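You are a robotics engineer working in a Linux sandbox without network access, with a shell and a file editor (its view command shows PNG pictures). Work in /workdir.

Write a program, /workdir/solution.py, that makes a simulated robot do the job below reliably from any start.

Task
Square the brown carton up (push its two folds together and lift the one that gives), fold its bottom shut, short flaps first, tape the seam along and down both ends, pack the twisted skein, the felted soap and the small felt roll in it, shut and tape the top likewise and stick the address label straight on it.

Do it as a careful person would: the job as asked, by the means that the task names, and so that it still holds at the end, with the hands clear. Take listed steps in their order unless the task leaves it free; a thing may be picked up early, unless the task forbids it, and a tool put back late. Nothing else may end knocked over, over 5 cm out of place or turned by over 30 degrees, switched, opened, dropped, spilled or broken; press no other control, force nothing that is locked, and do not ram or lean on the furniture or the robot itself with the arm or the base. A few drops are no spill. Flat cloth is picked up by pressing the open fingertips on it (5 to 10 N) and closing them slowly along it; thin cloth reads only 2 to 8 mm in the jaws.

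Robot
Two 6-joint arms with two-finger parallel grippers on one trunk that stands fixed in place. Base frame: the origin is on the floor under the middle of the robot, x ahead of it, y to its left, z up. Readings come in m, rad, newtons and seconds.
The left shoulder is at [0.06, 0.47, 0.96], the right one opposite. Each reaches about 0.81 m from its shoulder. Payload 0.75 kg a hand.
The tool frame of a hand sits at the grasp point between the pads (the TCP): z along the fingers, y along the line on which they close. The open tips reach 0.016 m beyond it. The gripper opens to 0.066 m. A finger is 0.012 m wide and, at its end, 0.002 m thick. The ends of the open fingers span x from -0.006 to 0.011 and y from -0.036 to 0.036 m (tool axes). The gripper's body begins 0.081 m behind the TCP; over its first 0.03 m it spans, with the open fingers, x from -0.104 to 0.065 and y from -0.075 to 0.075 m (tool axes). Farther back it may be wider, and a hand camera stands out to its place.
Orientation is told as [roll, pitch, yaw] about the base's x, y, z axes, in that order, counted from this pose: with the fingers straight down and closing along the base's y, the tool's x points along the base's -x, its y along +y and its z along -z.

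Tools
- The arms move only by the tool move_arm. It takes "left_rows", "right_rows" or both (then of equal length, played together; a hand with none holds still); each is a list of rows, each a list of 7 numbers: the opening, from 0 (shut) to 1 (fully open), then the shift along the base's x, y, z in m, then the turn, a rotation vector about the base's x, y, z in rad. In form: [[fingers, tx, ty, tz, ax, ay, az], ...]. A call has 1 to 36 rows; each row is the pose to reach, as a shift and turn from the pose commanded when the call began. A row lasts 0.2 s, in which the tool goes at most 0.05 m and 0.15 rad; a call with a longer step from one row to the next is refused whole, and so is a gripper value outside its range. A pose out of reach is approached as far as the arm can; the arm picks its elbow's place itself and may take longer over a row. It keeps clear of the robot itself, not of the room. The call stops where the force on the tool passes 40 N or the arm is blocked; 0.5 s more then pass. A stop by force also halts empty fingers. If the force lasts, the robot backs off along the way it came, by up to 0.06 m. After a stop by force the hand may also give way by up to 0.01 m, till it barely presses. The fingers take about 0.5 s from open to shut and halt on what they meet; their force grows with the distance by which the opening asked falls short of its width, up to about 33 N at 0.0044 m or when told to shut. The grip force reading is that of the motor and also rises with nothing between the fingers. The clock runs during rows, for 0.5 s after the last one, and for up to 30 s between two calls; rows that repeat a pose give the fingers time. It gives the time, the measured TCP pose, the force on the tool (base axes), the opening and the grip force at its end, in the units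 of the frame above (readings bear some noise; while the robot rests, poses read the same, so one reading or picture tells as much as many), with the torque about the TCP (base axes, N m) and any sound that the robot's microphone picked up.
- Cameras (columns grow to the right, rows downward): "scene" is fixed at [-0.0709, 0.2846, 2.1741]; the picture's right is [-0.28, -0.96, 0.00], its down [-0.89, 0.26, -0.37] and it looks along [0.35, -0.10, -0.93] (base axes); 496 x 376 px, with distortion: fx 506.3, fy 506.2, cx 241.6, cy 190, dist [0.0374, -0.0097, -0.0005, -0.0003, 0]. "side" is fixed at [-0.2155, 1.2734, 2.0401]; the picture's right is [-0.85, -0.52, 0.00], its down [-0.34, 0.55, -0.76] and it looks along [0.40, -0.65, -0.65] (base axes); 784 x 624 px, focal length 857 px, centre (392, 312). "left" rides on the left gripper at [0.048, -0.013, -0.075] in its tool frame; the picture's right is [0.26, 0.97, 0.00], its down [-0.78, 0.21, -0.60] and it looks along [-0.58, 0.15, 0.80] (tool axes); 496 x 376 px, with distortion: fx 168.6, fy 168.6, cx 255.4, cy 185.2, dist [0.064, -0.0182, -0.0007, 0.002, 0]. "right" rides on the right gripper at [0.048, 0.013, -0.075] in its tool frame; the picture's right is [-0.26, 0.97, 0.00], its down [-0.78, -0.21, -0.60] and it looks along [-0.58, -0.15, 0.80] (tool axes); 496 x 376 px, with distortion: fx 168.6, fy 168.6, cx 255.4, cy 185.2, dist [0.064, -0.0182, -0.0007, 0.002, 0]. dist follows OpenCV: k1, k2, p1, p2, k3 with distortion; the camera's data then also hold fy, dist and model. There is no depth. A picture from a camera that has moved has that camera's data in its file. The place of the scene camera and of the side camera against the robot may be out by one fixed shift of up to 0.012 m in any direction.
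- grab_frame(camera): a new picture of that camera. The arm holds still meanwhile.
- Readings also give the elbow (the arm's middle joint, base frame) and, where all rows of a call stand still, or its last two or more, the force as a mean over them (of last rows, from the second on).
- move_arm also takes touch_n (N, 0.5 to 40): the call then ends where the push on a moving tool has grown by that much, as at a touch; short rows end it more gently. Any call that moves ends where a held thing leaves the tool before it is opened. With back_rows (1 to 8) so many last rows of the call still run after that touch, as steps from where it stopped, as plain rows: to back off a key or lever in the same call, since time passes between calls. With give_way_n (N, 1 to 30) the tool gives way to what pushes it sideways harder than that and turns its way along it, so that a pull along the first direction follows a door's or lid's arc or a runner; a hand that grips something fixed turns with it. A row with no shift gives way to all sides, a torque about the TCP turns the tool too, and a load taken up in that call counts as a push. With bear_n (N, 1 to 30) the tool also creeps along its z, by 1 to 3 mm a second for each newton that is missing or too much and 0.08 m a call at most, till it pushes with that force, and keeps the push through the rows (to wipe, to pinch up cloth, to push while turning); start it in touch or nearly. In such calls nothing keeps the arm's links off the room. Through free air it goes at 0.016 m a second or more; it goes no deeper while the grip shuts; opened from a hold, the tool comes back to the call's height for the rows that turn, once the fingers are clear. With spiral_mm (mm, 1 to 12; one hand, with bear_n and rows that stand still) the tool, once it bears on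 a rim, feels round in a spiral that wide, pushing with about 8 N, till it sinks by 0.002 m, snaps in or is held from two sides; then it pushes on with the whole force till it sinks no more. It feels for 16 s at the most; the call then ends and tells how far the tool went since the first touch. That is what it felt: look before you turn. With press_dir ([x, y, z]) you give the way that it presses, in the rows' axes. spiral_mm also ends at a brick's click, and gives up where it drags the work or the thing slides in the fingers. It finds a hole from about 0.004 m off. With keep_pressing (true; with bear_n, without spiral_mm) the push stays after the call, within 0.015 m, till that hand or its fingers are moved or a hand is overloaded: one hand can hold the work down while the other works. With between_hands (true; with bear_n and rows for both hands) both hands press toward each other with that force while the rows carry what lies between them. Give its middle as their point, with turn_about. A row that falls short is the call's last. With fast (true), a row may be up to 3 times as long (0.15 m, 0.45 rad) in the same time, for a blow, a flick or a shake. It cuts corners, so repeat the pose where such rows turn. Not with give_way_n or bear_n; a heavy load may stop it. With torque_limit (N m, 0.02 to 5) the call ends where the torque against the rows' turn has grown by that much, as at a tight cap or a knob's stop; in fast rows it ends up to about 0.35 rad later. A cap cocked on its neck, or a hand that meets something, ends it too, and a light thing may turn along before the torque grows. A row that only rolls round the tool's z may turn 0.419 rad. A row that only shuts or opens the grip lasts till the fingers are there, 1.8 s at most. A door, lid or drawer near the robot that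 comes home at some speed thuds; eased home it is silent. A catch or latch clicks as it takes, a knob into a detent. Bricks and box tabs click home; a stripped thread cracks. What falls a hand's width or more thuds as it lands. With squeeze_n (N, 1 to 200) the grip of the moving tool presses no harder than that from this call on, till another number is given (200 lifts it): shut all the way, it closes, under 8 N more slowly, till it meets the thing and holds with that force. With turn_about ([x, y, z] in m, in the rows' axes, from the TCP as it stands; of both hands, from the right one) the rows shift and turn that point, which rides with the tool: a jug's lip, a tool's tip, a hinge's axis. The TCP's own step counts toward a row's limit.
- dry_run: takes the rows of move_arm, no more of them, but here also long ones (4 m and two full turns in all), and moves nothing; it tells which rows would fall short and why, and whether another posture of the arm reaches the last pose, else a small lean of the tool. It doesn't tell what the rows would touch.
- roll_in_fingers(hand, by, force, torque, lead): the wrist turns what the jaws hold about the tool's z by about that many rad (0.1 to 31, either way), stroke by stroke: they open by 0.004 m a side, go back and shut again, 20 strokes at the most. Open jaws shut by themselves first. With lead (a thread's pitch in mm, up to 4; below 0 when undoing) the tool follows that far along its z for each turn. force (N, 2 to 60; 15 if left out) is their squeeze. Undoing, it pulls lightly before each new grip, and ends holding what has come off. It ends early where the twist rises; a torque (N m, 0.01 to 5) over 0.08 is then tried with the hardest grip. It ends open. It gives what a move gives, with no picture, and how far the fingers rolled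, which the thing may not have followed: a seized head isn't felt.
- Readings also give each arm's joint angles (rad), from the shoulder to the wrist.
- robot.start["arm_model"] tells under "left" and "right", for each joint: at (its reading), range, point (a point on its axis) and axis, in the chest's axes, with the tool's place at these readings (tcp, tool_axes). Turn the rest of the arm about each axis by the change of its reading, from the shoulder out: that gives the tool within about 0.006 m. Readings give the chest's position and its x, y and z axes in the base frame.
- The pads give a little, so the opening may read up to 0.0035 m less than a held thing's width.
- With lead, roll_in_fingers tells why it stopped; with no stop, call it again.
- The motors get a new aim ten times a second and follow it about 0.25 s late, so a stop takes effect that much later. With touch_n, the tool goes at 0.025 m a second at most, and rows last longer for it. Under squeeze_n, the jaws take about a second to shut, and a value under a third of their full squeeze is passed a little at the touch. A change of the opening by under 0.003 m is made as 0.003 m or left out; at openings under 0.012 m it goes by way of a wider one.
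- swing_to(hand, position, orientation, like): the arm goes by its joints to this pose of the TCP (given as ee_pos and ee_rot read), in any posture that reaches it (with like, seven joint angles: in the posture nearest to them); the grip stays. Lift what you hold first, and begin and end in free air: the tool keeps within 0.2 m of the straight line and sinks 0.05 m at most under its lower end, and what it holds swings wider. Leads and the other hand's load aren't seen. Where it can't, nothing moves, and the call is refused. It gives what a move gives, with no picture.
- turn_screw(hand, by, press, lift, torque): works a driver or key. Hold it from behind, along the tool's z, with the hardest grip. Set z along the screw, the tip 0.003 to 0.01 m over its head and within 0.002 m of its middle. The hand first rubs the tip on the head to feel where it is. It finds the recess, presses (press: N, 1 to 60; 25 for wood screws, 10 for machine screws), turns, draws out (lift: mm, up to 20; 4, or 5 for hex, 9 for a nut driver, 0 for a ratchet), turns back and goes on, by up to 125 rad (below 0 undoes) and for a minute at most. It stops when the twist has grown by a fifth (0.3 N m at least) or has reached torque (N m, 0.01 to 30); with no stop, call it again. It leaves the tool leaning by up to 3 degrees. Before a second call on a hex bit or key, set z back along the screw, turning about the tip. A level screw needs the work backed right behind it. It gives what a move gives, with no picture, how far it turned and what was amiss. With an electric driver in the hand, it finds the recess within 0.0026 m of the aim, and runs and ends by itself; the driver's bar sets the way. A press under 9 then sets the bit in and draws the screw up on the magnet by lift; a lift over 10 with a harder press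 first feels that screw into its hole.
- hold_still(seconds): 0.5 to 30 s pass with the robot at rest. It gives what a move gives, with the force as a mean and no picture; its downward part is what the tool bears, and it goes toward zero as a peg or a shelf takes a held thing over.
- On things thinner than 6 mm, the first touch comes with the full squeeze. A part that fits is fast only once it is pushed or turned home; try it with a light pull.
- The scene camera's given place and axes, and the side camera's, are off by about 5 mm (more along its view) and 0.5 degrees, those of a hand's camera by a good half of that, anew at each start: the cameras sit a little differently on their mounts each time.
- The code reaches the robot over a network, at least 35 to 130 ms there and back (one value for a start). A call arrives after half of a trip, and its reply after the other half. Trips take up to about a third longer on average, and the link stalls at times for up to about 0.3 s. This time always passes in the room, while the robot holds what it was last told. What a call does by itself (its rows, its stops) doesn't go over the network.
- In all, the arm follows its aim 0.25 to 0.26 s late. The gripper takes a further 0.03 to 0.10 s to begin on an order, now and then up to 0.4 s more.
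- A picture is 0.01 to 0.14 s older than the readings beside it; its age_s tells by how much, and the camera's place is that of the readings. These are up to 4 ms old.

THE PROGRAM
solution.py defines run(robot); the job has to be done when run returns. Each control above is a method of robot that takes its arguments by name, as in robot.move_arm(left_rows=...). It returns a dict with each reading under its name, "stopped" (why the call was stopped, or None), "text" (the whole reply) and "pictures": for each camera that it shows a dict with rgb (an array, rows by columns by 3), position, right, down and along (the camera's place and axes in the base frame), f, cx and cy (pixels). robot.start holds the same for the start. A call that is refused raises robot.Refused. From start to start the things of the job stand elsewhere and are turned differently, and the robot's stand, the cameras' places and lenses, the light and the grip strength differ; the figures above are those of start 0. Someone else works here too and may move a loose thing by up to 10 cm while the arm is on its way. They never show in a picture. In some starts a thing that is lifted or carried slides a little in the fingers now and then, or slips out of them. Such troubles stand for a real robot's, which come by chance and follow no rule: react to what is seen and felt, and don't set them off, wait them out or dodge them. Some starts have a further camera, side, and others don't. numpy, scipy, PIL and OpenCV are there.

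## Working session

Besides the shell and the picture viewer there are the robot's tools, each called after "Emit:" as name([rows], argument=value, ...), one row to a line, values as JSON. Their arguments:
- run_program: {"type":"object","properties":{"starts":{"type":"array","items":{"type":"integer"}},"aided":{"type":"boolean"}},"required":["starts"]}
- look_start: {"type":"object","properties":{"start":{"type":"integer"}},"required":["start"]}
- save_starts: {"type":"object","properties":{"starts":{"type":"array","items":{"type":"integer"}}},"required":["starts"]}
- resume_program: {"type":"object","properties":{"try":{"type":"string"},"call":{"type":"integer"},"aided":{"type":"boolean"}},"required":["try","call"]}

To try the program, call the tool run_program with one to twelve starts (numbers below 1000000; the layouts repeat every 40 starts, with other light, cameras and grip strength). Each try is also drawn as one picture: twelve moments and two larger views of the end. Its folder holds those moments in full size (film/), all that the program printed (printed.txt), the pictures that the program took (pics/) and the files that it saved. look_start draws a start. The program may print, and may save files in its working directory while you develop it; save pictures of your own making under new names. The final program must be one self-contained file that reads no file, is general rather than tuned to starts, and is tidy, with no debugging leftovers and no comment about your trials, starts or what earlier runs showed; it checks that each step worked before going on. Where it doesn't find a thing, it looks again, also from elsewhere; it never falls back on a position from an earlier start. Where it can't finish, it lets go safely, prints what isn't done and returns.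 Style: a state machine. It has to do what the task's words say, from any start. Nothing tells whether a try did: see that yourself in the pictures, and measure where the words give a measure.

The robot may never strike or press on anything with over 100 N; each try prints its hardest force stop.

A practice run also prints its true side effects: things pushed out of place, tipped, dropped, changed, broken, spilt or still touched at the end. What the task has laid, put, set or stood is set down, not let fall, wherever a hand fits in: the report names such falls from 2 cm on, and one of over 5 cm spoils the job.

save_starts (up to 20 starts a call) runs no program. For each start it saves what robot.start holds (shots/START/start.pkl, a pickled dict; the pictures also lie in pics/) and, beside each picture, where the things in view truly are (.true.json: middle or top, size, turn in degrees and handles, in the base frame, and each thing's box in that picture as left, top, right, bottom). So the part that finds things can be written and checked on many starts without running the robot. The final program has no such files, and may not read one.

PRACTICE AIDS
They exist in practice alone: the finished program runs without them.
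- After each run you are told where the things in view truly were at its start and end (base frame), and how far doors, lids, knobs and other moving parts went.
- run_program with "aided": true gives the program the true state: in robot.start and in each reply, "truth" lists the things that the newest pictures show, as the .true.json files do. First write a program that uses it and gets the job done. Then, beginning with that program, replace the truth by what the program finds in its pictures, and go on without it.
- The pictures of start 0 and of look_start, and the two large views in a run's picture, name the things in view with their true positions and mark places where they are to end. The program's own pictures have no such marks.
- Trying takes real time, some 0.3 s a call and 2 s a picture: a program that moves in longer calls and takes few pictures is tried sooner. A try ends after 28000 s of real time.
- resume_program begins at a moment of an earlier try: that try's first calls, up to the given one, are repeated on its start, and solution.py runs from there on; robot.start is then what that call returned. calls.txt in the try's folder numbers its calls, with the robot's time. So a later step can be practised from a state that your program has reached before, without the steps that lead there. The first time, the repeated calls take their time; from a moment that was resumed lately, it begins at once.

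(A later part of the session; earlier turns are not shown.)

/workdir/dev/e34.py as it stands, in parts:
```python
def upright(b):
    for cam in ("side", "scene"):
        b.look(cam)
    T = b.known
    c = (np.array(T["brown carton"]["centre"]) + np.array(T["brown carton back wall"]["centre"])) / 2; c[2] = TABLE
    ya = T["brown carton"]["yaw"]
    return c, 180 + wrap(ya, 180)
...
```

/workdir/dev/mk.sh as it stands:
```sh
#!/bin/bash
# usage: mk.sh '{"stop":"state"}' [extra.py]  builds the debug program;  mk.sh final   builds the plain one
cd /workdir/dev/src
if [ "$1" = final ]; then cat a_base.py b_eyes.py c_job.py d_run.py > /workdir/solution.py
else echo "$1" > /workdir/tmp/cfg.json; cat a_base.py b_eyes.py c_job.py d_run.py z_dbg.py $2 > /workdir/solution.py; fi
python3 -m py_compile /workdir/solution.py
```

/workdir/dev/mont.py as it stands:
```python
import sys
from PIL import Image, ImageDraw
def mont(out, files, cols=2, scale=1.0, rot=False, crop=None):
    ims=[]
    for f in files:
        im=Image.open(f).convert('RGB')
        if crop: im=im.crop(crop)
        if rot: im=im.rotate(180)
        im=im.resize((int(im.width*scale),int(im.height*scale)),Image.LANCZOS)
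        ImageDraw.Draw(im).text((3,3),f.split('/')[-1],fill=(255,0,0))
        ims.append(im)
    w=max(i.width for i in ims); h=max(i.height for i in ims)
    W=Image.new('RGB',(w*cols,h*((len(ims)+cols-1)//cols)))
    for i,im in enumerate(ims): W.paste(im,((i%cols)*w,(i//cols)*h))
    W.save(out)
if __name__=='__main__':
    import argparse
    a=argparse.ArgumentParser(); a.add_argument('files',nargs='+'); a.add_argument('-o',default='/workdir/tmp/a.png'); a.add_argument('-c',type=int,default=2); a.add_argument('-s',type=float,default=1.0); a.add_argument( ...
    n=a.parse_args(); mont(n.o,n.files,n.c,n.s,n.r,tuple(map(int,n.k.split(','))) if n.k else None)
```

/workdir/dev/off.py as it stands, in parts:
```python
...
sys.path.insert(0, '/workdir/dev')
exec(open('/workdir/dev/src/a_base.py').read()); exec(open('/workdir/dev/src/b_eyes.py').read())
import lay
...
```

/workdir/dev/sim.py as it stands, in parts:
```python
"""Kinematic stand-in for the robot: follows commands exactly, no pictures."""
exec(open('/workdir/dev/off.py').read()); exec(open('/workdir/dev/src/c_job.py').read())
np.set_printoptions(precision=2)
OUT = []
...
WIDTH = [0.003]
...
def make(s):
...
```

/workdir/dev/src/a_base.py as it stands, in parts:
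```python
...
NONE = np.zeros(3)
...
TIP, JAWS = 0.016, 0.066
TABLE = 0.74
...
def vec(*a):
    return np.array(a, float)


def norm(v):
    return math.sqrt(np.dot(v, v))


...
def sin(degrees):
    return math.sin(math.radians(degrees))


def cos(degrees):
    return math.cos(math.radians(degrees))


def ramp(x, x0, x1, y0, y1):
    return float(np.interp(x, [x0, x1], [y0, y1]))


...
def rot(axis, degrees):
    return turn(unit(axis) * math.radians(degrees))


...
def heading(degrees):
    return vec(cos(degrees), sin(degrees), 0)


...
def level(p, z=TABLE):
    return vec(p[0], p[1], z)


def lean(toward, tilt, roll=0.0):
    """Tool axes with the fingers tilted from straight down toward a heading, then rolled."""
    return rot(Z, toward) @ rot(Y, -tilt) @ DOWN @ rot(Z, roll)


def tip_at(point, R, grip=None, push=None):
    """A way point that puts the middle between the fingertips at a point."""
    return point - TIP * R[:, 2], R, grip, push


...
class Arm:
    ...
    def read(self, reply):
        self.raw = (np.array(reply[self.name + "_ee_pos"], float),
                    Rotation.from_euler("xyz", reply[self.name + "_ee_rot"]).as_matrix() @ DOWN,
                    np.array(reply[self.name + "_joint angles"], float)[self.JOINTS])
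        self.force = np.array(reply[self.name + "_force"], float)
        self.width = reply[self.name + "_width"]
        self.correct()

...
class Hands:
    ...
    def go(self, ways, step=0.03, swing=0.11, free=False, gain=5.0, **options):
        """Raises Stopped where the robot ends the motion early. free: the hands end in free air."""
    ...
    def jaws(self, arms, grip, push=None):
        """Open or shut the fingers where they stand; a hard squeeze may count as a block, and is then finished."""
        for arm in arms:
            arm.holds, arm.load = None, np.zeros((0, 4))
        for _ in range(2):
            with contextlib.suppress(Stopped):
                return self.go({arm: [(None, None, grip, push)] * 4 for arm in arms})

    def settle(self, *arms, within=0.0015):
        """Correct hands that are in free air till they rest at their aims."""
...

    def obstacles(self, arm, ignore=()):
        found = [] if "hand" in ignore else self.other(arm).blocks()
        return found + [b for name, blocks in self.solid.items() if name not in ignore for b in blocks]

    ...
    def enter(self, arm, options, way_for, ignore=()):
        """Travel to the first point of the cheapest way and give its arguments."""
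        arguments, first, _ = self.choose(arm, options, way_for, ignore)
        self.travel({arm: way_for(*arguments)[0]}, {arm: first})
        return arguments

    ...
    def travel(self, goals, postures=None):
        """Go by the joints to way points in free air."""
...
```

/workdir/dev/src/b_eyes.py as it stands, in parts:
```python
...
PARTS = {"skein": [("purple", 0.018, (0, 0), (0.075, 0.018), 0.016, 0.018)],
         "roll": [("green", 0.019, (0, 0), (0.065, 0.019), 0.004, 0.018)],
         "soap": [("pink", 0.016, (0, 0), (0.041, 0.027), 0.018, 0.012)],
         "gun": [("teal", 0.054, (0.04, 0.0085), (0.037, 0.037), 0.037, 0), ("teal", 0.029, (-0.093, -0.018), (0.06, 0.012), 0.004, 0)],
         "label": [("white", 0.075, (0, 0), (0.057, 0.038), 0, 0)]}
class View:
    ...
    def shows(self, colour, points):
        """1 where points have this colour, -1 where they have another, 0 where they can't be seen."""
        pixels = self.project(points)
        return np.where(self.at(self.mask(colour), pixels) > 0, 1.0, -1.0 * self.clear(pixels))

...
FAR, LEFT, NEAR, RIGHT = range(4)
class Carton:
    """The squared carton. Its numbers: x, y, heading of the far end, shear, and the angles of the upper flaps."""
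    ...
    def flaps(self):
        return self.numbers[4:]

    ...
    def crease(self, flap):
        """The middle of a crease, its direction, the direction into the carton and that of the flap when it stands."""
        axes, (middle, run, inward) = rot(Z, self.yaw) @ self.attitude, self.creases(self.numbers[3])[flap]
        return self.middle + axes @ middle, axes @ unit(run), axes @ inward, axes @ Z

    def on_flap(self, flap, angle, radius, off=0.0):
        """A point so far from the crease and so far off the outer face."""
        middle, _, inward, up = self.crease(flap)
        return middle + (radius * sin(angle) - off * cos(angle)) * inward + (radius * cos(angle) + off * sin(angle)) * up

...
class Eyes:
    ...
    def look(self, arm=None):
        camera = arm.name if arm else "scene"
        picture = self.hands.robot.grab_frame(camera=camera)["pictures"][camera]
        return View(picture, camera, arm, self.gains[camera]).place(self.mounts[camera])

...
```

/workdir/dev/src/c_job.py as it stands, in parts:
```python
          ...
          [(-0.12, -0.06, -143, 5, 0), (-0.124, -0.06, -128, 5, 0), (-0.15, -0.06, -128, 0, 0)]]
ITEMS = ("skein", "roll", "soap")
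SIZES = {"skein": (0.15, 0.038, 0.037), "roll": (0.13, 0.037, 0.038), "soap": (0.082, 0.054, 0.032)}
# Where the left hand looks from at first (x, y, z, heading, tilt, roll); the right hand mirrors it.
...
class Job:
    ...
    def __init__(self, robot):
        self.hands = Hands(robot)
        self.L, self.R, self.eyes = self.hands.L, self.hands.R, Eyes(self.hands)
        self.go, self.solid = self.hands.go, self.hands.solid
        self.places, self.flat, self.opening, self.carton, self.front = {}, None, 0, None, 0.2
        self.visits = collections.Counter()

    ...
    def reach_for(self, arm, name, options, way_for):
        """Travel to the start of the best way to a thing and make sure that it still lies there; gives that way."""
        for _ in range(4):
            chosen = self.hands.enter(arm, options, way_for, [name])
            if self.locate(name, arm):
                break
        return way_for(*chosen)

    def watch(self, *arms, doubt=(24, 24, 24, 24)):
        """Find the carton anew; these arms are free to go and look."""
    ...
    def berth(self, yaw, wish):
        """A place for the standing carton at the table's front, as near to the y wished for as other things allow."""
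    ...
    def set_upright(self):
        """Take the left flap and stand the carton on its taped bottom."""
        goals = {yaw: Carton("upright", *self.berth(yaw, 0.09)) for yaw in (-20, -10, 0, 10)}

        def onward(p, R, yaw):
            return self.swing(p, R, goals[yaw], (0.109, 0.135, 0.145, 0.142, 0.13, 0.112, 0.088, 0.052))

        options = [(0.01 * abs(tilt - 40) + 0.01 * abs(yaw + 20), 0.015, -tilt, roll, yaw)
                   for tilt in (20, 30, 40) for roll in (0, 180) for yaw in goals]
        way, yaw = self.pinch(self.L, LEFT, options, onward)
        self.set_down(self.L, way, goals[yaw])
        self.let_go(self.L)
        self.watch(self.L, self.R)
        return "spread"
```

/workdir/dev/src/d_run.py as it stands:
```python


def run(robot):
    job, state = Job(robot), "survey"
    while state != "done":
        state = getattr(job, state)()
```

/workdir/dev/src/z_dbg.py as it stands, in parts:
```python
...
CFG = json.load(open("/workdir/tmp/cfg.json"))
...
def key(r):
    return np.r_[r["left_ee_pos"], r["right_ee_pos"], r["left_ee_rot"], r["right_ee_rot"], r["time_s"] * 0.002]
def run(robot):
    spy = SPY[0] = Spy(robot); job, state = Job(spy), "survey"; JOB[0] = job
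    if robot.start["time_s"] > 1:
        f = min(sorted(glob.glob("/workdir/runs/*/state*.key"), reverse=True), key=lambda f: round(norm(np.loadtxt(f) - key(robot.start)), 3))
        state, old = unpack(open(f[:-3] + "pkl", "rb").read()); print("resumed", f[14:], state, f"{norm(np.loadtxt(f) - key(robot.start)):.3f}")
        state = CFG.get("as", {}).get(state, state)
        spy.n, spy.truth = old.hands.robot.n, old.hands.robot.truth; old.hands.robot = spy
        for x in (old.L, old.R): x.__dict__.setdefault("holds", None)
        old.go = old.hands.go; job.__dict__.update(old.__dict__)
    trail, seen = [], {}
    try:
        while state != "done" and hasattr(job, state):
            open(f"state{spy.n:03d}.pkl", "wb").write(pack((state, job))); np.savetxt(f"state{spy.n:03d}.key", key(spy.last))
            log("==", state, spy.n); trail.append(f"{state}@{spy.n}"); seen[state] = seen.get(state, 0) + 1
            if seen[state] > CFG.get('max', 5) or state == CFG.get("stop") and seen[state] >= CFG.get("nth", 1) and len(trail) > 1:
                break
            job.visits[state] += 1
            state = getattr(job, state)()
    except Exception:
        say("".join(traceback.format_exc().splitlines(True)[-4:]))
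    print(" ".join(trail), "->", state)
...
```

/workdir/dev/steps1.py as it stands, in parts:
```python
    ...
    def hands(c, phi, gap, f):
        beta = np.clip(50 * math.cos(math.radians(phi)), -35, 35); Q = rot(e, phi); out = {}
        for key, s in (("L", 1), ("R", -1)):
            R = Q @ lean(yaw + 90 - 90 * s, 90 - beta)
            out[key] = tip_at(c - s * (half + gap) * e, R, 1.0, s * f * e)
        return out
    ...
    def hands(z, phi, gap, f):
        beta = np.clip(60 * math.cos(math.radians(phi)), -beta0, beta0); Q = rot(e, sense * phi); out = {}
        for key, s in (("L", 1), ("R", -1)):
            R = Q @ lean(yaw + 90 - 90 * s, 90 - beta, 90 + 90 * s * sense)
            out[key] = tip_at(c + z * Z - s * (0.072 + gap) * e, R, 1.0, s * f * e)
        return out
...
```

```bash
cd /workdir; python3 - <<'E'
p='dev/src/a_base.py'; s=open(p).read()
s=s.replace('''    def obstacles(self''','''    def lower(self, arm, depth):
        """Go down in steps by at most this much, till the hand lags because something bears it."""
        lag = arm.p[2] - arm.aim[0][2]
        for _ in range(round(depth / 0.007)):
            self.go({arm: (arm.aim[0] - 0.007 * Z,)})
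            if arm.p[2] - arm.aim[0][2] > lag + 0.005:
                return

    def obstacles(self''')
open(p,'w').write(s)
p='dev/src/c_job.py'; s=open(p).read()
s=s.replace('Carton("upright", *self.berth(yaw, 0.09))','Carton("upright", *self.berth(yaw, ramp(self.front, 0.28, 0.38, 0.04, 0.09)))')
s+='''
    # ------------------------------------------------------------ packing

    def both_sides(self, way_for):
        """Lead each hand along its way for the long flap on its side, both at once, so that their pushes cancel."""
        ways, options = {}, [(0.01 * abs(tilt - 15), tilt, roll) for tilt in (5, 15, 25, 35, 45) for roll in (0, 180)]
        for arm, flap in ((self.L, LEFT), (self.R, RIGHT)):
            ways[arm] = way_for(flap, *self.hands.enter(arm, options, lambda *chosen: way_for(flap, *chosen), ["carton", "hand"]))
        self.go({arm: way[1] for arm, way in ways.items()}, free=True)
        self.go({arm: way[2:-1] for arm, way in ways.items()}, step=0.01)
        self.go({arm: way[-1] for arm, way in ways.items()})

    def spread(self):
        """Bend both long flaps outward, so that a hand fits between them."""
        carton = self.carton

        def bend(flap, tilt, roll):
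            inward = carton.crease(flap)[2]
            axes = rot(np.cross(inward, Z), 20) @ lean(carton.yaw, tilt, roll)
            finger = 0.033 * axes[:, 1] * np.sign(axes[:, 1] @ inward)
            arc = [tip_at(carton.on_flap(flap, angle, 0.046, -0.002) - finger, axes, 1, 4 * (sin(angle) * Z - cos(angle) * inward))
                   for angle in np.linspace(carton.flaps[flap], -75, 7)]
            return ([(arc[0][0] + 0.02 * inward + z * Z, axes, 1, NONE) for z in (0.07, 0)] + arc
                    + [(arc[-1][0] + 0.09 * Z, axes, 1, NONE)])

        self.both_sides(bend)
        carton.flaps[[LEFT, RIGHT]] = -40
        self.watch(self.L, self.R, doubt=(24, 48, 24, 48))
        return "pack" if max(carton.flaps[[LEFT, RIGHT]]) < -25 else "spread"

    def unpacked(self):
        """Look into the carton; gives the things that are not in it."""
        carton = self.carton
        self.hands.travel({self.L: tip_at(carton.middle + 0.15 * Z - 0.01 * heading(carton.yaw), lean(carton.yaw - 10, 14, 180), 1)})
        view = self.eyes.look(self.L)
        floor = level(carton.middle, TABLE + 0.035) + np.array([rot(Z, carton.yaw) @ vec(x, y, 0) for x in np.linspace(-0.1, 0.1, 41)
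                                                                for y in np.linspace(-0.065, 0.065, 27)])
        return [name for name in ITEMS if (view.shows(PARTS[name][0][0], floor) > 0).sum() < 15]

    def pack(self):
        """Lay the next thing into the carton: the long ones side by side, the soap on them."""
        L, carton, missing = self.L, self.carton, self.unpacked()
        if not missing:
            return "gather"
        name = missing[0]
        width, side = SIZES[name][1], {"skein": -1, "roll": 1, "soap": 0}[name]

        def take(turned, tilt):
            place, grip = self.places[name], min(1.0, (width + 0.022) / JAWS)
            return [tip_at(level(place, TABLE + z), lean(place[2] + turned, tilt), grip, NONE) for z in (0.11, 0.05, 0.007)]

        way = self.reach_for(L, name, [(0.03 * (10 - tilt), turned, tilt) for turned in (0, 180) for tilt in (10, 0, -8)], take)
        self.go({L: way[1]}, free=True)
        self.hands.settle(L, within=0.002)
        self.go({L: way[2]}, step=0.01)
        self.hands.jaws([L], 0)
        if not width - 0.014 < L.width < width + 0.005:
            self.hands.jaws([L], 1)
            self.go({L: way[0]})
            return "pack"
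        L.holds, self.solid[name] = name, []
        L.load = np.array([(k * (SIZES[name][0] / 2 - 0.015), 0, 0.004, 0.028) for k in (-1, 0, 1)])
        self.go({L: way[0][:2]}, step=0.015)
        seam = heading(carton.yaw)
        bed, axes = level(carton.middle) - 0.007 * seam + 0.019 * side * heading(carton.yaw + 90), rot(seam, 6 * side) @ lean(carton.yaw, 10)
        self.hands.travel({L: tip_at(bed + 0.215 * Z, lean(carton.yaw, 22))})
        self.go({L: [tip_at(bed + 0.14 * Z, lean(carton.yaw, 14)), tip_at(bed + 0.09 * Z, axes)]}, step=0.02, free=True)
        self.go({L: tip_at(bed + (0.036 if side else 0.064) * Z, axes)}, step=0.012)
        self.hands.lower(L, 0.021 if side else 0.042)
        self.hands.jaws([L], min(1.0, (width + 0.009) / JAWS))
        self.go({L: [tip_at(bed + 0.1 * Z, axes), tip_at(bed + 0.2 * Z, lean(carton.yaw, 22))]}, step=0.015)
        return "pack"
'''
open(p,'w').write(s)
E
cat > tmp/q.py <<'E'
exec(open('/workdir/dev/sim.py').read())
for s in range(0, 40, 2):
    job = make(s)
    if any(n not in job.places for n in ITEMS): continue
    job.carton = Carton("on end", *job.berth(0, 0.05)); job.watch(job.L, job.R); WIDTH[0] = 0.003; job.set_upright(); job.spread()
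    for n in ITEMS:
        job.unpacked = lambda: [n]; WIDTH[0] = SIZES[n][1]; job.pack()
    print(s, job.carton.numbers[:3], *OUT)
E
python3 tmp/q.py
```

```text
0 [ 0.41  0.06 10.  ] l[0.015,-20,0,10]1.1 l[15,180]0.1 r[15,180]0.1 l[180,10]0.0 l[180,10]0.0 l[0,10]0.0
2 [0.36 0.04 0.  ] l[0.015,-30,0,0]0.9 l[15,180]0.1 r[15,180]0.1 l[0,10]0.0 l[180,10]0.0 l[0,10]0.1
4 [0.36 0.04 0.  ] l[0.015,-30,0,0]0.9 l[15,180]0.1 r[15,180]0.1 l[180,10]0.0 l[180,10]1.1 l[0,10]0.1
6 [ 0.43  0.08 10.  ] l[0.015,-20,0,10]1.0 l[15,180]0.1 r[15,180]0.1 l[180,10]0.0 l[180,10]0.1 l[0,10]0.0
8 [ 0.42  0.07 10.  ] l[0.015,-20,0,10]0.9 l[15,180]0.1 r[15,180]0.1 l[180,10]0.0 l[180,10]0.0 l[180,10]0.0
10 [0.36 0.04 0.  ] l[0.015,-30,0,0]0.9 l[15,180]0.1 r[15,180]0.1 l[180,10]0.1 l[0,10]0.1 l[0,10]0.1
12 [0.36 0.04 0.  ] l[0.015,-30,0,0]0.9 l[15,180]0.1 r[15,180]0.1 l[0,10]0.0 l[180,10]0.0 l[0,10]0.0
14 [ 0.38  0.05 10.  ] l[0.015,-30,0,10]0.9 l[15,180]0.0 r[15,180]0.1 l[180,10]0.0 l[0,10]1.0 l[0,10]0.0
16 [0.36 0.04 0.  ] l[0.015,-30,0,0]0.9 l[15,180]0.1 r[15,180]0.1 l[180,10]0.1 l[0,10]0.0 l[0,10]1.4
18 [0.36 0.04 0.  ] l[0.015,-30,0,0]0.9 l[15,180]0.1 r[15,180]0.1 l[0,10]0.0 l[0,10]0.9 l[180,10]0.2
20 [0.36 0.04 0.  ] l[0.015,-30,0,0]0.9 l[15,180]0.1 r[15,180]0.1 l[180,10]0.1 l[180,10]0.4 l[0,10]0.0
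22 [0.36 0.04 0.  ] l[0.015,-30,0,0]0.9 l[15,180]0.1 r[15,180]0.1 l[0,10]0.0 l[0,10]0.1 l[0,10]0.1
24 [0.36 0.04 0.  ] l[0.015,-30,0,0]0.9 l[15,180]0.1 r[15,180]0.1 l[0,10]0.0 l[180,10]0.0 l[180,10]0.0
26 [ 0.38  0.05 10.  ] l[0.015,-30,0,10]0.9 l[15,180]0.0 r[15,180]0.1 l[180,10]0.0 l[0,10]0.0 l[180,10]4.1
28 [ 0.38  0.05 10.  ] l[0.015,-30,0,10]0.9 l[15,180]0.0 r[15,180]0.1 l[0,10]0.0 l[180,10]0.0 l[0,10]0.0
30 [ 0.38  0.05 10.  ] l[0.015,-30,0,10]0.9 l[15,180]0.0 r[15,180]0.1 l[180,10]0.0 l[0,10]0.0 l[180,10]0.0
32 [ 0.38  0.05 10.  ] !travel r short 0.004 l[0.015,-30,0,10]0.9 l[15,180]0.0 r[15,180]0.1 l[180,10]0.0 l[180,10]0.0 l[0,10]0.0
34 [ 0.43  0.08 10.  ] l[0.015,-20,0,10]1.0 l[15,180]0.1 r[15,180]0.1 l[0,10]0.0 l[180,10]0.0 l[180,10]0.0
36 [0.36 0.04 0.  ] l[0.015,-30,0,0]0.9 l[15,180]0.1 r[15,180]0.1 l[0,10]0.1 l[180,10]0.1 l[0,10]0.0
38 [ 0.38  0.05 10.  ] l[0.015,-30,0,10]0.9 l[15,180]0.0 r[15,180]0.1 l[180,10]0.1 l[0,10]0.0 l[180,10]0.0
```

```bash
cd /workdir; dev/mk.sh '{"fits":1,"stop":"gather","max":6}'
```

```text
(no output)
```

Emit:
resume_program(try="086_start0", call=201, aided=true)

```text
start 0: the program ran to its end; ended at 354 s after 1 calls; force stops 0; side effects: none; picture: runs/087_start0/film.png
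truly, at the start (base frame, m): brown carton middle [0.495, 0.122, 0.742], turned -85.0 degrees; twisted skein middle [0.518, 0.536, 0.758], turned 175.0 degrees; brown carton inside top [0.451, 0.119, 0.813], turned -85.0 degrees; felted soap middle [0.387, 0.399, 0.756], turned 102.0 degrees; small felt roll middle [0.474, 0.335, 0.759], turned -74.0 degrees; address label middle [0.499, -0.385, 0.815], turned -81.0 degrees; leaflet middle [0.709, 0.42, 0.887], turned -88.0 degrees; brown carton left bottom flap middle [0.41, 0.15, 0.748], turned to 0.0 degrees (shut 90.0, open 0.0); brown carton left wall middle [0.492, 0.157, 0.748], turned to 2.0 degrees (shut 90.0, open 0.0); brown carton back bottom flap middle [0.421, -0.024, 0.751], turned to 0.0 degrees (shut 90.0, open 0.0); brown carton left top flap middle [0.574, 0.164, 0.748], turned to 0.0 degrees (shut 90.0, open 0.0); brown carton front bottom flap middle [0.409, 0.115, 0.742], turned to 0.0 degrees (shut 90.0, open 0.0); brown carton front top flap middle [0.581, 0.13, 0.742], turned to 0.0 degrees (shut 90.0, open 0.0); brown carton back wall middle [0.507, -0.017, 0.751], turned to 178.0 degrees (shut 90.0, open 0.0); teal tape gun middle [0.531, -0.195, 0.769], turned -3.0 degrees; brown carton back top flap middle [0.593, -0.01, 0.751], turned to 0.0 degrees (shut 90.0, open 0.0)
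truly, at the end (base frame, m): brown carton middle [0.43, 0.021, 0.792], turned -170.0 degrees; twisted skein middle [0.518, 0.536, 0.758], turned 175.0 degrees; brown carton inside top [0.418, 0.092, 0.748], turned -170.0 degrees; felted soap middle [0.387, 0.399, 0.756], turned 102.0 degrees; small felt roll middle [0.474, 0.335, 0.759], turned -74.0 degrees; address label middle [0.499, -0.385, 0.815], turned -81.0 degrees; brown carton back wall middle [0.399, 0.162, 0.792], turned to 92.7 degrees (shut 90.0, open 0.0); brown carton back top flap middle [0.399, 0.161, 0.879], turned to 1.5 degrees (shut 90.0, open 0.0); brown carton right wall middle [0.309, 0.073, 0.792], turned to 87.3 degrees (shut 90.0, open 0.0); brown carton right top flap middle [0.31, 0.073, 0.875], turned to 0.1 degrees (shut 90.0, open 0.0); brown carton front top flap middle [0.43, 0.021, 0.879], turned to -0.3 degrees (shut 90.0, open 0.0); brown carton right bottom flap middle [0.344, 0.081, 0.747], turned to 91.9 degrees (shut 90.0, open 0.0); brown carton back bottom flap middle [0.405, 0.126, 0.742], turned to 90.3 degrees (shut 90.0, open 0.0); brown carton front bottom flap middle [0.424, 0.056, 0.742], turned to 90.3 degrees (shut 90.0, open 0.0); brown carton left bottom flap middle [0.485, 0.102, 0.746], turned to 90.0 degrees (shut 90.0, open 0.0); brown carton left wall middle [0.52, 0.11, 0.792], turned to 87.3 degrees (shut 90.0, open 0.0)
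truly, parts that move: brown carton left bottom flap turns from 90 (shut) to 0 (open) degrees: 0 at the start, 0 to 90 on the way, 90 at the end; brown carton left wall turns from 90 (shut) to 0 (open) degrees: 2 at the start, 2 to 87.3 on the way, 87.3 at the end; brown carton back bottom flap turns from 90 (shut) to 0 (open) degrees: 0 at the start, 0 to 90.3 on the way, 90.3 at the end; brown carton left top flap turns from 90 (shut) to 0 (open) degrees: 0 at the start, 0 to 0 on the way, 0 at the end; brown carton front bottom flap turns from 90 (shut) to 0 (open) degrees: 0 at the start, 0 to 90.3 on the way, 90.3 at the end; brown carton front top flap turns from 90 (shut) to 0 (open) degrees: 0 at the start, -0.3 to 0.2 on the way, -0.3 at the end; brown carton back wall turns from 90 (shut) to 0 (open) degrees: 178 at the start, 92.7 to 178 on the way, 92.7 at the end; brown carton back top flap turns from 90 (shut) to 0 (open) degrees: 0 at the start, -1.3 to 1.6 on the way, 1.5 at the end
resumed 086_start0/state190.key set_upright 0.113
    ~~~^^^^^^^^^^^^^^^^^^^^^
  File "solution.py", line 351, in go
    raise Stopped(f"the {arm.name} hand does not get there")
<run_path>.Stopped: the left hand does not get there

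set_upright@190 -> set_upright
```

```bash
cd /workdir; rm runs/087_start0/state*; python3 - <<'E'
p='dev/src/z_dbg.py'; s=open(p).read()
s=s.replace('while state != "done" and hasattr(job, state):','while state != "done":')
s=s.replace("if seen[state] > CFG.get('max', 5) or","if not hasattr(job, state) or seen[state] > CFG.get('max', 5) or")
s=s.replace('''        state = CFG.get("as"''','''        if norm(np.loadtxt(f) - key(robot.start)) > 0.05: return
        state = CFG.get("as"''')
open(p,'w').write(s)
E
dev/mk.sh '{"fits":1,"stop":"gather","max":6}'
```

```text
(no output)
```

Emit:
resume_program(try="086_start0", call=190, aided=true)

```text
start 0: the program ran to its end; ended at 484 s after 76 calls; force stops 0; side effects: none; picture: runs/088_start0/film.png
truly, at the start (base frame, m): brown carton middle [0.495, 0.122, 0.742], turned -85.0 degrees; twisted skein middle [0.518, 0.536, 0.758], turned 175.0 degrees; brown carton inside top [0.451, 0.119, 0.813], turned -85.0 degrees; felted soap middle [0.387, 0.399, 0.756], turned 102.0 degrees; small felt roll middle [0.474, 0.335, 0.759], turned -74.0 degrees; address label middle [0.499, -0.385, 0.815], turned -81.0 degrees; leaflet middle [0.709, 0.42, 0.887], turned -88.0 degrees; brown carton left bottom flap middle [0.41, 0.15, 0.748], turned to 0.0 degrees (shut 90.0, open 0.0); brown carton left wall middle [0.492, 0.157, 0.748], turned to 2.0 degrees (shut 90.0, open 0.0); brown carton back bottom flap middle [0.421, -0.024, 0.751], turned to 0.0 degrees (shut 90.0, open 0.0); brown carton left top flap middle [0.574, 0.164, 0.748], turned to 0.0 degrees (shut 90.0, open 0.0); brown carton front bottom flap middle [0.409, 0.115, 0.742], turned to 0.0 degrees (shut 90.0, open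 0.0); brown carton front top flap middle [0.581, 0.13, 0.742], turned to 0.0 degrees (shut 90.0, open 0.0); brown carton back wall middle [0.507, -0.017, 0.751], turned to 178.0 degrees (shut 90.0, open 0.0); teal tape gun middle [0.531, -0.195, 0.769], turned -3.0 degrees; brown carton back top flap middle [0.593, -0.01, 0.751], turned to 0.0 degrees (shut 90.0, open 0.0)
truly, at the end (base frame, m): brown carton middle [0.418, -0.016, 0.792], turned -171.0 degrees; twisted skein middle [0.401, 0.021, 0.766], turned 179.0 degrees; felted soap middle [0.398, 0.054, 0.801], turned -172.0 degrees; small felt roll middle [0.396, 0.075, 0.766], turned 9.0 degrees; address label middle [0.499, -0.385, 0.815], turned -81.0 degrees; brown carton back top flap middle [0.386, 0.142, 0.874], turned to -28.9 degrees (shut 90.0, open 0.0); brown carton front top flap middle [0.42, -0.033, 0.874], turned to -28.9 degrees (shut 90.0, open 0.0); brown carton right top flap middle [0.298, 0.037, 0.875], turned to 0.1 degrees (shut 90.0, open 0.0); brown carton left top flap middle [0.508, 0.072, 0.875], turned to 0.0 degrees (shut 90.0, open 0.0); brown carton back wall middle [0.388, 0.125, 0.792], turned to 92.7 degrees (shut 90.0, open 0.0); brown carton right wall middle [0.298, 0.037, 0.792], turned to 87.3 degrees (shut 90.0, open 0.0); brown carton left wall middle [0.508, 0.072, 0.792], turned to 87.3 degrees (shut 90.0, open 0.0); brown carton back bottom flap middle [0.394, 0.09, 0.742], turned to 90.2 degrees (shut 90.0, open 0.0); brown carton front bottom flap middle [0.412, 0.019, 0.742], turned to 90.2 degrees (shut 90.0, open 0.0); brown carton right bottom flap middle [0.333, 0.045, 0.746], turned to 89.9 degrees (shut 90.0, open 0.0); brown carton left bottom flap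 middle [0.474, 0.064, 0.746], turned to 89.9 degrees (shut 90.0, open 0.0)
truly, parts that move: brown carton left bottom flap turns from 90 (shut) to 0 (open) degrees: 0 at the start, 0 to 90 on the way, 89.9 at the end; brown carton left wall turns from 90 (shut) to 0 (open) degrees: 2 at the start, 2 to 87.3 on the way, 87.3 at the end; brown carton back bottom flap turns from 90 (shut) to 0 (open) degrees: 0 at the start, 0 to 90.3 on the way, 90.2 at the end; brown carton left top flap turns from 90 (shut) to 0 (open) degrees: 0 at the start, 0 to 0 on the way, 0 at the end; brown carton front bottom flap turns from 90 (shut) to 0 (open) degrees: 0 at the start, 0 to 90.3 on the way, 90.2 at the end; brown carton front top flap turns from 90 (shut) to 0 (open) degrees: 0 at the start, -60.2 to 0.2 on the way, -28.9 at the end; brown carton back wall turns from 90 (shut) to 0 (open) degrees: 178 at the start, 92.7 to 178 on the way, 92.7 at the end; brown carton back top flap turns from 90 (shut) to 0 (open) degrees: 0 at the start, -61.9 to 1.6 on the way, -28.9 at the end
resumed 086_start0/state190.key set_upright 0.010
  fit 201 upright 0.408 0.063 9 sh3 q0.85 -6,1,-0@1/0 -7,2,-0@-1/2 -7,2,-0@1/0 -6,1,-0@-1/-0 1s
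  fit 212 upright 0.401 0.054 9 sh2 q0.87 -5,2,-0@3/0 -5,2,-0@-29/-29 -6,2,-0@-0/0 -6,2,-0@-32/-29 1s
set_upright@190 spread@201 pack@212 pack@232 pack@247 pack@264 gather@266 -> gather
```

```bash
cd /workdir; sed -n '/== spread/,$p' runs/088_start0/log.txt | cut -c1-150 | head -64; python3 dev/mont.py -r -c 2 $(ls runs/088_start0/pics/*left.png | tail -4)
```

```text
== spread 201
  choose left [15.0, 180.0] [ 0.8  0.1  1.8 -0.   0.8 -2.1] 0.05
 [202 352s travel:494] l [0.392 0.143 0.948] e[1 1 1] r0 F[-4  4  0] w0.0656
  choose right [15.0, 0.0] [0.9 0.5 1.2 0.1 1.  0.7] 0.33
 [203 354s travel:491] r [ 0.427 -0.051  1.034] e[-2 -2 -1] r1 F[-5 -3  0] w0.0656
 [204 flip right] None
 [205 359s travel:494] r [ 0.425 -0.019  0.946] e[ 0 -2 -1] r0 F[-6 -7 -2] w0.0656
 [206 360s both_sides:1530] l [0.391 0.146 0.876] e[ 0  3 -1] r1 F[0 0 2] w0.0656 r [ 0.425 -0.017  0.878] e[0 0 1] r0 F[1 1 2] w0.0656
 [207 362s both_sides:1531] l [0.375 0.195 0.848] e[ -5 -11   3] r1 F[-1 -3 10] w0.0659 r [ 0.423 -0.068  0.85 ] e[-13  14   5] r2 F[-3  3 10] w0.0659
 [208 364s both_sides:1532] l [0.381 0.204 0.937] e[ 1 -3  2] r0 F[ 1 -1 -4] w0.0656 r [ 0.436 -0.082  0.931] e[ 1  0 -4] r1 F[ 1  1 -3] w0.0656
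 [209 369s travel:494] l [0.357 0.245 0.959] e[-2 -2 -1] r0 F[ 5 -3 -1] w0.0656 r [ 0.357 -0.122  0.957] e[-1  0 -3] r0 F[ 4  5 -1] w0.0656
  fit 212 upright 0.401 0.054 9 sh2 q0.87 -5,2,-0@3/0 -5,2,-0@-29/-29 -6,2,-0@-0/0 -6,2,-0@-32/-29 1s
== pack 212
 [213 375s travel:494] l [0.391 0.051 0.944] e[ 0 -1  2] r0 F[-5  7 -2] w0.0656
  choose left [0.0, 10.0] [-0.2  0.4  1.7  0.   0.9 -0.2] 0.07
 [216 384s travel:494] l [0.513 0.535 0.846] e[-1  0 -4] r0 F[ 8  2 -2] w0.0597
  spot skein [ 0.514  0.535 -3.857] 0.80 err [-4. -1.] 1
 [219 385s pack:1574] l [0.516 0.536 0.791] e[1 0 1] r0 F[0 1 2] w0.0597
 [220 386s settle:389] l [0.512 0.535 0.788] e[-2  0 -2] r0 F[1 1 2] w0.0597
 [221 387s settle:389] l [0.514 0.535 0.79 ] e[ 0 -1  0] r0 F[-5  0  0] w0.0597
 [222 389s pack:1576] l [0.514 0.534 0.746] e[ 0 -2 -1] r1 F[ 0 -1  2] w0.0597
 [223 390s jaws:378] l [0.514 0.534 0.746] e[ 0 -2 -1] r1 F[0 1 3] w0.037
 [224 392s pack:1584] l [0.512 0.533 0.848] e[-2 -2 -2] r1 F[ 2  1 -5] w0.037
 [225 398s travel:494] l [0.396 0.032 0.956] e[-1 -2  1] r1 F[-6  9 -3] w0.037
 [226 400s pack:1588] l [0.398 0.037 0.832] e[1 3 2] r0 F[1 0 2] w0.037
 [227 401s pack:1589] l [0.399 0.035 0.777] e[2 0 1] r0 F[ 1 -1  2] w0.037
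 [228 402s lower:403] l [0.399 0.035 0.77 ] e[2 1 1] r0 F[1 0 3] w0.037
 [229 403s lower:403] l [0.399 0.035 0.765] e[2 1 3] r0 F[ 0 -1  3] w0.037
 [230 404s lower:403] l [0.399 0.034 0.761] e[2 0 5] r0 F[-1  2  7] w0.037
 [231 405s jaws:378] l [0.4   0.033 0.76 ] e[ 3 -1  5] r1 F[0 0 5] w0.047
 [232 408s pack:1592] l [0.398 0.033 0.936] e[ 1 -1 -4] r0 F[ 2 -2 -4] w0.047
== pack 232
 [233 415s travel:494] l [0.392 0.052 0.938] e[ 1 -1 -4] r0 F[  6 -10   2] w0.0659
  choose left [0.0, 10.0] [ 0.2  0.3  1.8  0.2  0.9 -1.2] 0.05
 [235 422s travel:494] l [0.468 0.336 0.85 ] e[1 1 0] r0 F[1 0 2] w0.0589
  spot roll [  0.468   0.333 -74.029] 0.89 err [-6. -2.] -0
 [238 423s pack:1574] l [0.467 0.334 0.79 ] e[-1  1  0] r0 F[ 2 -1  3] w0.0589
 [239 425s pack:1576] l [0.467 0.333 0.748] e[-1 -1  1] r0 F[0 0 3] w0.0589
 [240 426s jaws:378] l [0.467 0.333 0.748] e[-1 -1  1] r0 F[1 0 5] w0.0359
 [241 428s pack:1584] l [0.468 0.333 0.847] e[ 0  0 -3] r1 F[ 1  0 -5] w0.0359
 [242 434s travel:494] l [0.39  0.069 0.955] e[-1 -3  0] r0 F[-1 -1  2] w0.0359
 [243 436s pack:1588] l [0.391 0.073 0.832] e[-1  1  2] r0 F[-6  7  0] w0.0359
 [244 438s pack:1589] l [0.393 0.072 0.777] e[2 0 1] r0 F[ 1 -2  4] w0.0359
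 [245 438s lower:403] l [0.393 0.072 0.776] e[ 2 -1  7] r0 F[-5  8 13] w0.0359
 [246 440s jaws:378] l [0.394 0.07  0.772] e[ 3 -2  3] r0 F[0 0 3] w0.0459
 [247 443s pack:1592] l [0.392 0.071 0.935] e[ 1 -1 -5] r1 F[ 4 -8  0] w0.0459
== pack 247
 [248 450s travel:494] l [0.392 0.052 0.944] e[1 0 2] r0 F[-5  8 -1] w0.0659
  choose left [0.0, 10.0] [ 0.1  0.1  2.2  0.2  0.8 -1.4] 0.06
 [250 454s travel:494] l [0.381 0.4   0.849] e[-2  0 -1] r0 F[1 0 2] w0.0659
  spot soap [  0.381   0.398 -77.297] 0.94 err [-6. -1.] 1
 [253 456s pack:1574] l [0.382 0.398 0.791] e[0 0 1] r0 F[1 0 3] w0.0659
 [254 457s pack:1576] l [0.381 0.397 0.745] e[ 0 -1 -2] r0 F[1 1 2] w0.0659
 [255 459s jaws:378] l [0.381 0.397 0.745] e[-1 -1 -2] r0 F[-2  0  4] w0.0532
 [256 461s pack:1584] l [0.382 0.398 0.847] e[ 1  0 -3] r0 F[ 0  0 -6] w0.0532
 [257 467s travel:494] l [0.394 0.053 0.955] e[0 0 0] r0 F[ 4 -7  0] w0.0532
 [258 469s pack:1588] l [0.393 0.053 0.83 ] e[-1 -1  0] r0 F[0 0 2] w0.0532
 [259 470s pack:1589] l [0.395 0.054 0.804] e[1 1 0] r0 F[0 0 2] w0.0532
 [260 471s lower:403] l [0.394 0.055 0.796] e[ 0  2 -1] r0 F[0 2 1] w0.0532
 [261 472s lower:403] l [0.394 0.055 0.79 ] e[0 2 0] r0 F[-2  2  2] w0.0532
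 [262 473s lower:403] l [0.395 0.054 0.79 ] e[1 1 7] r0 F[-5  6 13] w0.0532
 [263 474s jaws:378] l [0.395 0.055 0.783] e[1 2 0] r0 F[-2  2  4] w0.0632
 [264 477s pack:1592] l [0.394 0.054 0.936] e[ 1  1 -4] r0 F[ 1 -2 -4] w0.0632
== pack 264
```

View /workdir/tmp/a.png

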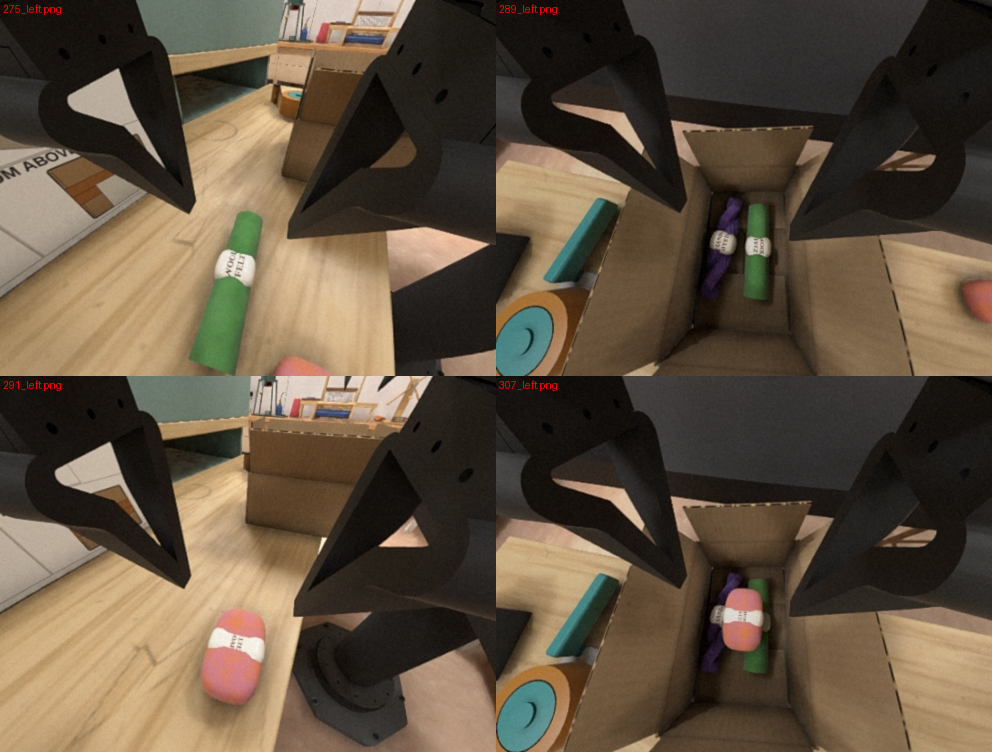

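```bash
cd /workdir; python3 - <<'E'
p='dev/src/c_job.py'; s=open(p).read()
s=s.replace('''ITEMS = ("skein", "roll", "soap")
''','''# The things to pack: how far left of the seam each is laid, and the heights between which it should come to rest.
ITEMS = {"skein": (-0.021, 0.036, 0.015), "soap": (0.02, 0.036, 0.015), "roll": (-0.011, 0.064, 0.022)}
''')
s=s.replace('''the long ones side by side, the soap on them."""''','''two side by side, the third in the groove between them."""''')
s=s.replace('''width, side = SIZES[name][1], {"skein": -1, "roll": 1, "soap": 0}[name]''','''width, (aside, high, low) = SIZES[name][1], ITEMS[name]''')
s=s.replace('''0.019 * side * heading(carton.yaw + 90), rot(seam, 6 * side)''','''aside * heading(carton.yaw + 90), rot(seam, 350 * aside)''')
s=s.replace("(0.036 if side else 0.064) * Z","high * Z").replace("0.021 if side else 0.042","high - low")
s=s.replace("4 * (sin(angle) * Z - cos(angle) * inward))\n                   for angle in np.linspace(carton.flaps[flap], -75, 7)]","6 * (sin(angle) * Z - cos(angle) * inward))\n                   for angle in np.linspace(carton.flaps[flap], -80, 7)]")
s+='''
    def gather(self):
        """Bend both long flaps in, so that they spring back upright."""
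        carton = self.carton

        def bend(flap, tilt, roll):
            inward = carton.crease(flap)[2]
            axes = rot(np.cross(inward, Z), 24) @ lean(carton.yaw, tilt, roll)
            arc = [tip_at(carton.on_flap(flap, angle, 0.048, 0.004) + min(0.0, 0.03 * sin(angle)) * inward, axes, 0, 4 * inward)
                   for angle in np.linspace(carton.flaps[flap], 25, 7)]
            return ([(arc[0][0] - 0.015 * inward + z * Z, axes, 0, NONE) for z in (0.07, 0)] + arc
                    + [(arc[-1][0] - 0.05 * inward, axes, 0, NONE), (arc[-1][0] - 0.06 * inward + 0.07 * Z, axes)])

        self.both_sides(bend)
        carton.flaps[[LEFT, RIGHT]] = 0
        self.watch(self.L, self.R, doubt=(24, 48, 24, 48))
        return "fold_far" if carton.flaps[LEFT] > -14 else "gather"
'''
open(p,'w').write(s)
E
dev/mk.sh '{"fits":1,"stop":"take_label","max":6}'
```

```text
(no output)
```

Emit:
resume_program(try="088_start0", call=201, aided=true)

```text
start 0: the program ran to its end; ended at 504 s after 77 calls; force stops 0; side effects: none; picture: runs/089_start0/film.png
truly, at the start (base frame, m): brown carton middle [0.495, 0.122, 0.742], turned -85.0 degrees; twisted skein middle [0.518, 0.536, 0.758], turned 175.0 degrees; brown carton inside top [0.451, 0.119, 0.813], turned -85.0 degrees; felted soap middle [0.387, 0.399, 0.756], turned 102.0 degrees; small felt roll middle [0.474, 0.335, 0.759], turned -74.0 degrees; address label middle [0.499, -0.385, 0.815], turned -81.0 degrees; leaflet middle [0.709, 0.42, 0.887], turned -88.0 degrees; brown carton left bottom flap middle [0.41, 0.15, 0.748], turned to 0.0 degrees (shut 90.0, open 0.0); brown carton left wall middle [0.492, 0.157, 0.748], turned to 2.0 degrees (shut 90.0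, open 0.0); brown carton back bottom flap middle [0.421, -0.024, 0.751], turned to 0.0 degrees (shut 90.0, open 0.0); brown carton left top flap middle [0.574, 0.164, 0.748], turned to 0.0 degrees (shut 90.0, open 0.0); brown carton front bottom flap middle [0.409, 0.115, 0.742], turned to 0.0 degrees (shut 90.0, open 0.0); brown carton front top flap middle [0.581, 0.13, 0.742], turned to 0.0 degrees (shut 90.0, open 0.0); brown carton back wall middle [0.507, -0.017, 0.751], turned to 178.0 degrees (shut 90.0, open 0.0); teal tape gun middle [0.531, -0.195, 0.769], turned -3.0 degrees; brown carton back top flap middle [0.593, -0.01, 0.751], turned to 0.0 degrees (shut 90.0, open 0.0)
truly, at the end (base frame, m): brown carton middle [0.418, -0.012, 0.792], turned -172.0 degrees; twisted skein middle [0.405, 0.033, 0.766], turned -171.0 degrees; felted soap middle [0.397, 0.079, 0.762], turned -172.0 degrees; small felt roll middle [0.398, 0.078, 0.796], turned 7.0 degrees; address label middle [0.499, -0.385, 0.815], turned -81.0 degrees; brown carton back top flap middle [0.39, 0.15, 0.872], turned to -37.0 degrees (shut 90.0, open 0.0); brown carton front top flap middle [0.421, -0.034, 0.871], turned to -37.7 degrees (shut 90.0, open 0.0); brown carton right top flap middle [0.3, 0.044, 0.875], turned to 0.1 degrees (shut 90.0, open 0.0); brown carton back wall middle [0.393, 0.129, 0.792], turned to 92.7 degrees (shut 90.0, open 0.0); brown carton left top flap middle [0.511, 0.073, 0.875], turned to 0.0 degrees (shut 90.0, open 0.0); brown carton right wall middle [0.299, 0.044, 0.792], turned to 87.3 degrees (shut 90.0, open 0.0); brown carton left wall middle [0.511, 0.073, 0.792], turned to 87.3 degrees (shut 90.0, open 0.0); brown carton back bottom flap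 middle [0.397, 0.094, 0.742], turned to 90.2 degrees (shut 90.0, open 0.0); brown carton front bottom flap middle [0.413, 0.023, 0.742], turned to 90.2 degrees (shut 90.0, open 0.0); teal tape gun middle [0.531, -0.191, 0.769], turned -3.0 degrees; brown carton right bottom flap middle [0.335, 0.05, 0.746], turned to 89.9 degrees (shut 90.0, open 0.0)
truly, parts that move: brown carton left bottom flap turns from 90 (shut) to 0 (open) degrees: 0 at the start, 0 to 90 on the way, 89.9 at the end; brown carton left wall turns from 90 (shut) to 0 (open) degrees: 2 at the start, 2 to 87.3 on the way, 87.3 at the end; brown carton back bottom flap turns from 90 (shut) to 0 (open) degrees: 0 at the start, 0 to 90.3 on the way, 90.2 at the end; brown carton left top flap turns from 90 (shut) to 0 (open) degrees: 0 at the start, 0 to 0 on the way, 0 at the end; brown carton front bottom flap turns from 90 (shut) to 0 (open) degrees: 0 at the start, 0 to 90.3 on the way, 90.2 at the end; brown carton front top flap turns from 90 (shut) to 0 (open) degrees: 0 at the start, -78.7 to 0 on the way, -37.7 at the end; brown carton back wall turns from 90 (shut) to 0 (open) degrees: 178 at the start, 92.7 to 178 on the way, 92.7 at the end; brown carton back top flap turns from 90 (shut) to 0 (open) degrees: 0 at the start, -77.6 to 1.6 on the way, -37 at the end
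resumed 088_start0/state201.key spread 0.001
  fit 212 upright 0.400 0.061 9 sh2 q0.87 -5,1,-0@3/0 -4,2,-0@-38/-37 -6,2,-0@0/0 -6,1,-0@-41/-38 1s
       ~~~~~~~~~~~^^^^^^^^^^^
  File "solution.py", line 1041, in locate
    raise Trouble(f"the {name} is not to be seen")
<run_path>.Trouble: the soap is not to be seen

spread@201 pack@212 pack@232 pack@247 pack@264 -> pack
```

```bash
cd /workdir; sed -n '/== pack 232/,$p' runs/089_start0/log.txt | grep -E "lower|jaws|pack:15[89]" | cut -c1-150 | head -64; python3 dev/mont.py -r -c 3 -k 120,60,380,376 $(ls runs/089_start0/pics/*left.png | tail -5 | sed -n '1p;3p;5p')
```

```text
 [240 425s jaws:378] l [0.38  0.397 0.748] e[-2 -1  1] r0 F[1 0 6] w0.0532
 [241 427s pack:1585] l [0.381 0.398 0.849] e[ 0  0 -1] r0 F[ 1  0 -6] w0.0532
 [243 435s pack:1589] l [0.389 0.08  0.832] e[-1  0  2] r0 F[-5  8 -1] w0.0532
 [244 436s pack:1590] l [0.393 0.079 0.786] e[ 3 -1 10] r0 F[-4  5 14] w0.0532
 [245 437s lower:403] l [0.395 0.077 0.786] e[ 5 -3 17] r1 F[-8 10 20] w0.0532
 [246 439s jaws:378] l [0.397 0.075 0.786] e[ 6 -5 17] r2 F[-5  6 19] w0.0618
 [247 442s pack:1593] l [0.392 0.078 0.936] e[ 2 -2 -4] r0 F[ 4 -8  0] w0.0632
 [255 460s jaws:378] l [0.468 0.332 0.746] e[ 0 -1 -1] r0 F[0 0 6] w0.0359
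 [256 462s pack:1585] l [0.468 0.332 0.845] e[ 0 -1 -5] r1 F[ 0  0 -4] w0.0359
 [258 470s pack:1589] l [0.395 0.048 0.832] e[0 0 2] r0 F[ 0 -1  2] w0.0359
 [259 471s pack:1590] l [0.396 0.05  0.805] e[1 1 1] r0 F[ 1 -1  2] w0.0359
 [260 472s lower:403] l [0.396 0.05  0.798] e[1 1 1] r0 F[ 1 -2  3] w0.0359
 [261 472s lower:403] l [0.398 0.05  0.791] e[3 2 0] r0 F[ 1 -1  3] w0.0359
 [262 473s lower:403] l [0.399 0.049 0.79 ] e[4 0 7] r1 F[-2  2 10] w0.0359
 [263 474s jaws:378] l [0.398 0.051 0.782] e[ 3  2 -1] r0 F[-1  3  2] w0.0459
 [264 477s pack:1593] l [0.394 0.05  0.935] e[ 0  1 -5] r0 F[ 2 -2 -4] w0.0459
```

View /workdir/tmp/a.png

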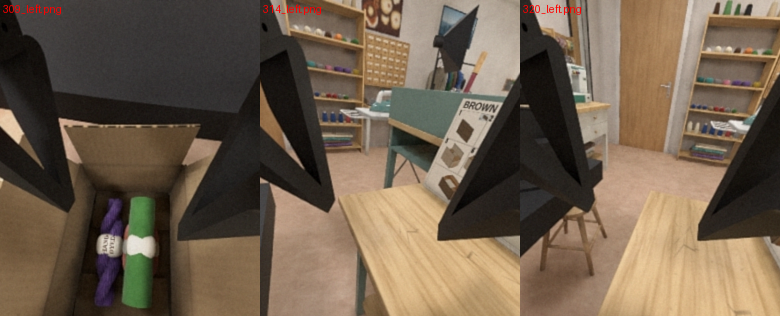

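```bash
cd /workdir; python3 - <<'E'
p='dev/src/c_job.py'; s=open(p).read()
s=s.replace('''{"skein": (-0.021, 0.036, 0.015), "soap": (0.02, 0.036, 0.015), "roll": (-0.011, 0.064, 0.022)}''','''{"skein": (-0.034, 0.043, 0.015), "soap": (0.029, 0.05, 0.015), "roll": (-0.007, 0.057, 0.022)}''')
s=s.replace("350 * aside","410 * aside")
s=s.replace('''        return [name for name in ITEMS if (view.shows(PARTS[name][0][0], floor) > 0).sum() < 15]
''','''        self.packed |= {name for name in ITEMS if (view.shows(PARTS[name][0][0], floor) > 0).sum() > 15}
        return [name for name in ITEMS if name not in self.packed]
''')
s=s.replace("self.visits = collections.Counter()","self.visits, self.packed = collections.Counter(), set()")
open(p,'w').write(s)
E
dev/mk.sh '{"fits":1,"stop":"take_label","max":6}'
```

```text
(no output)
```

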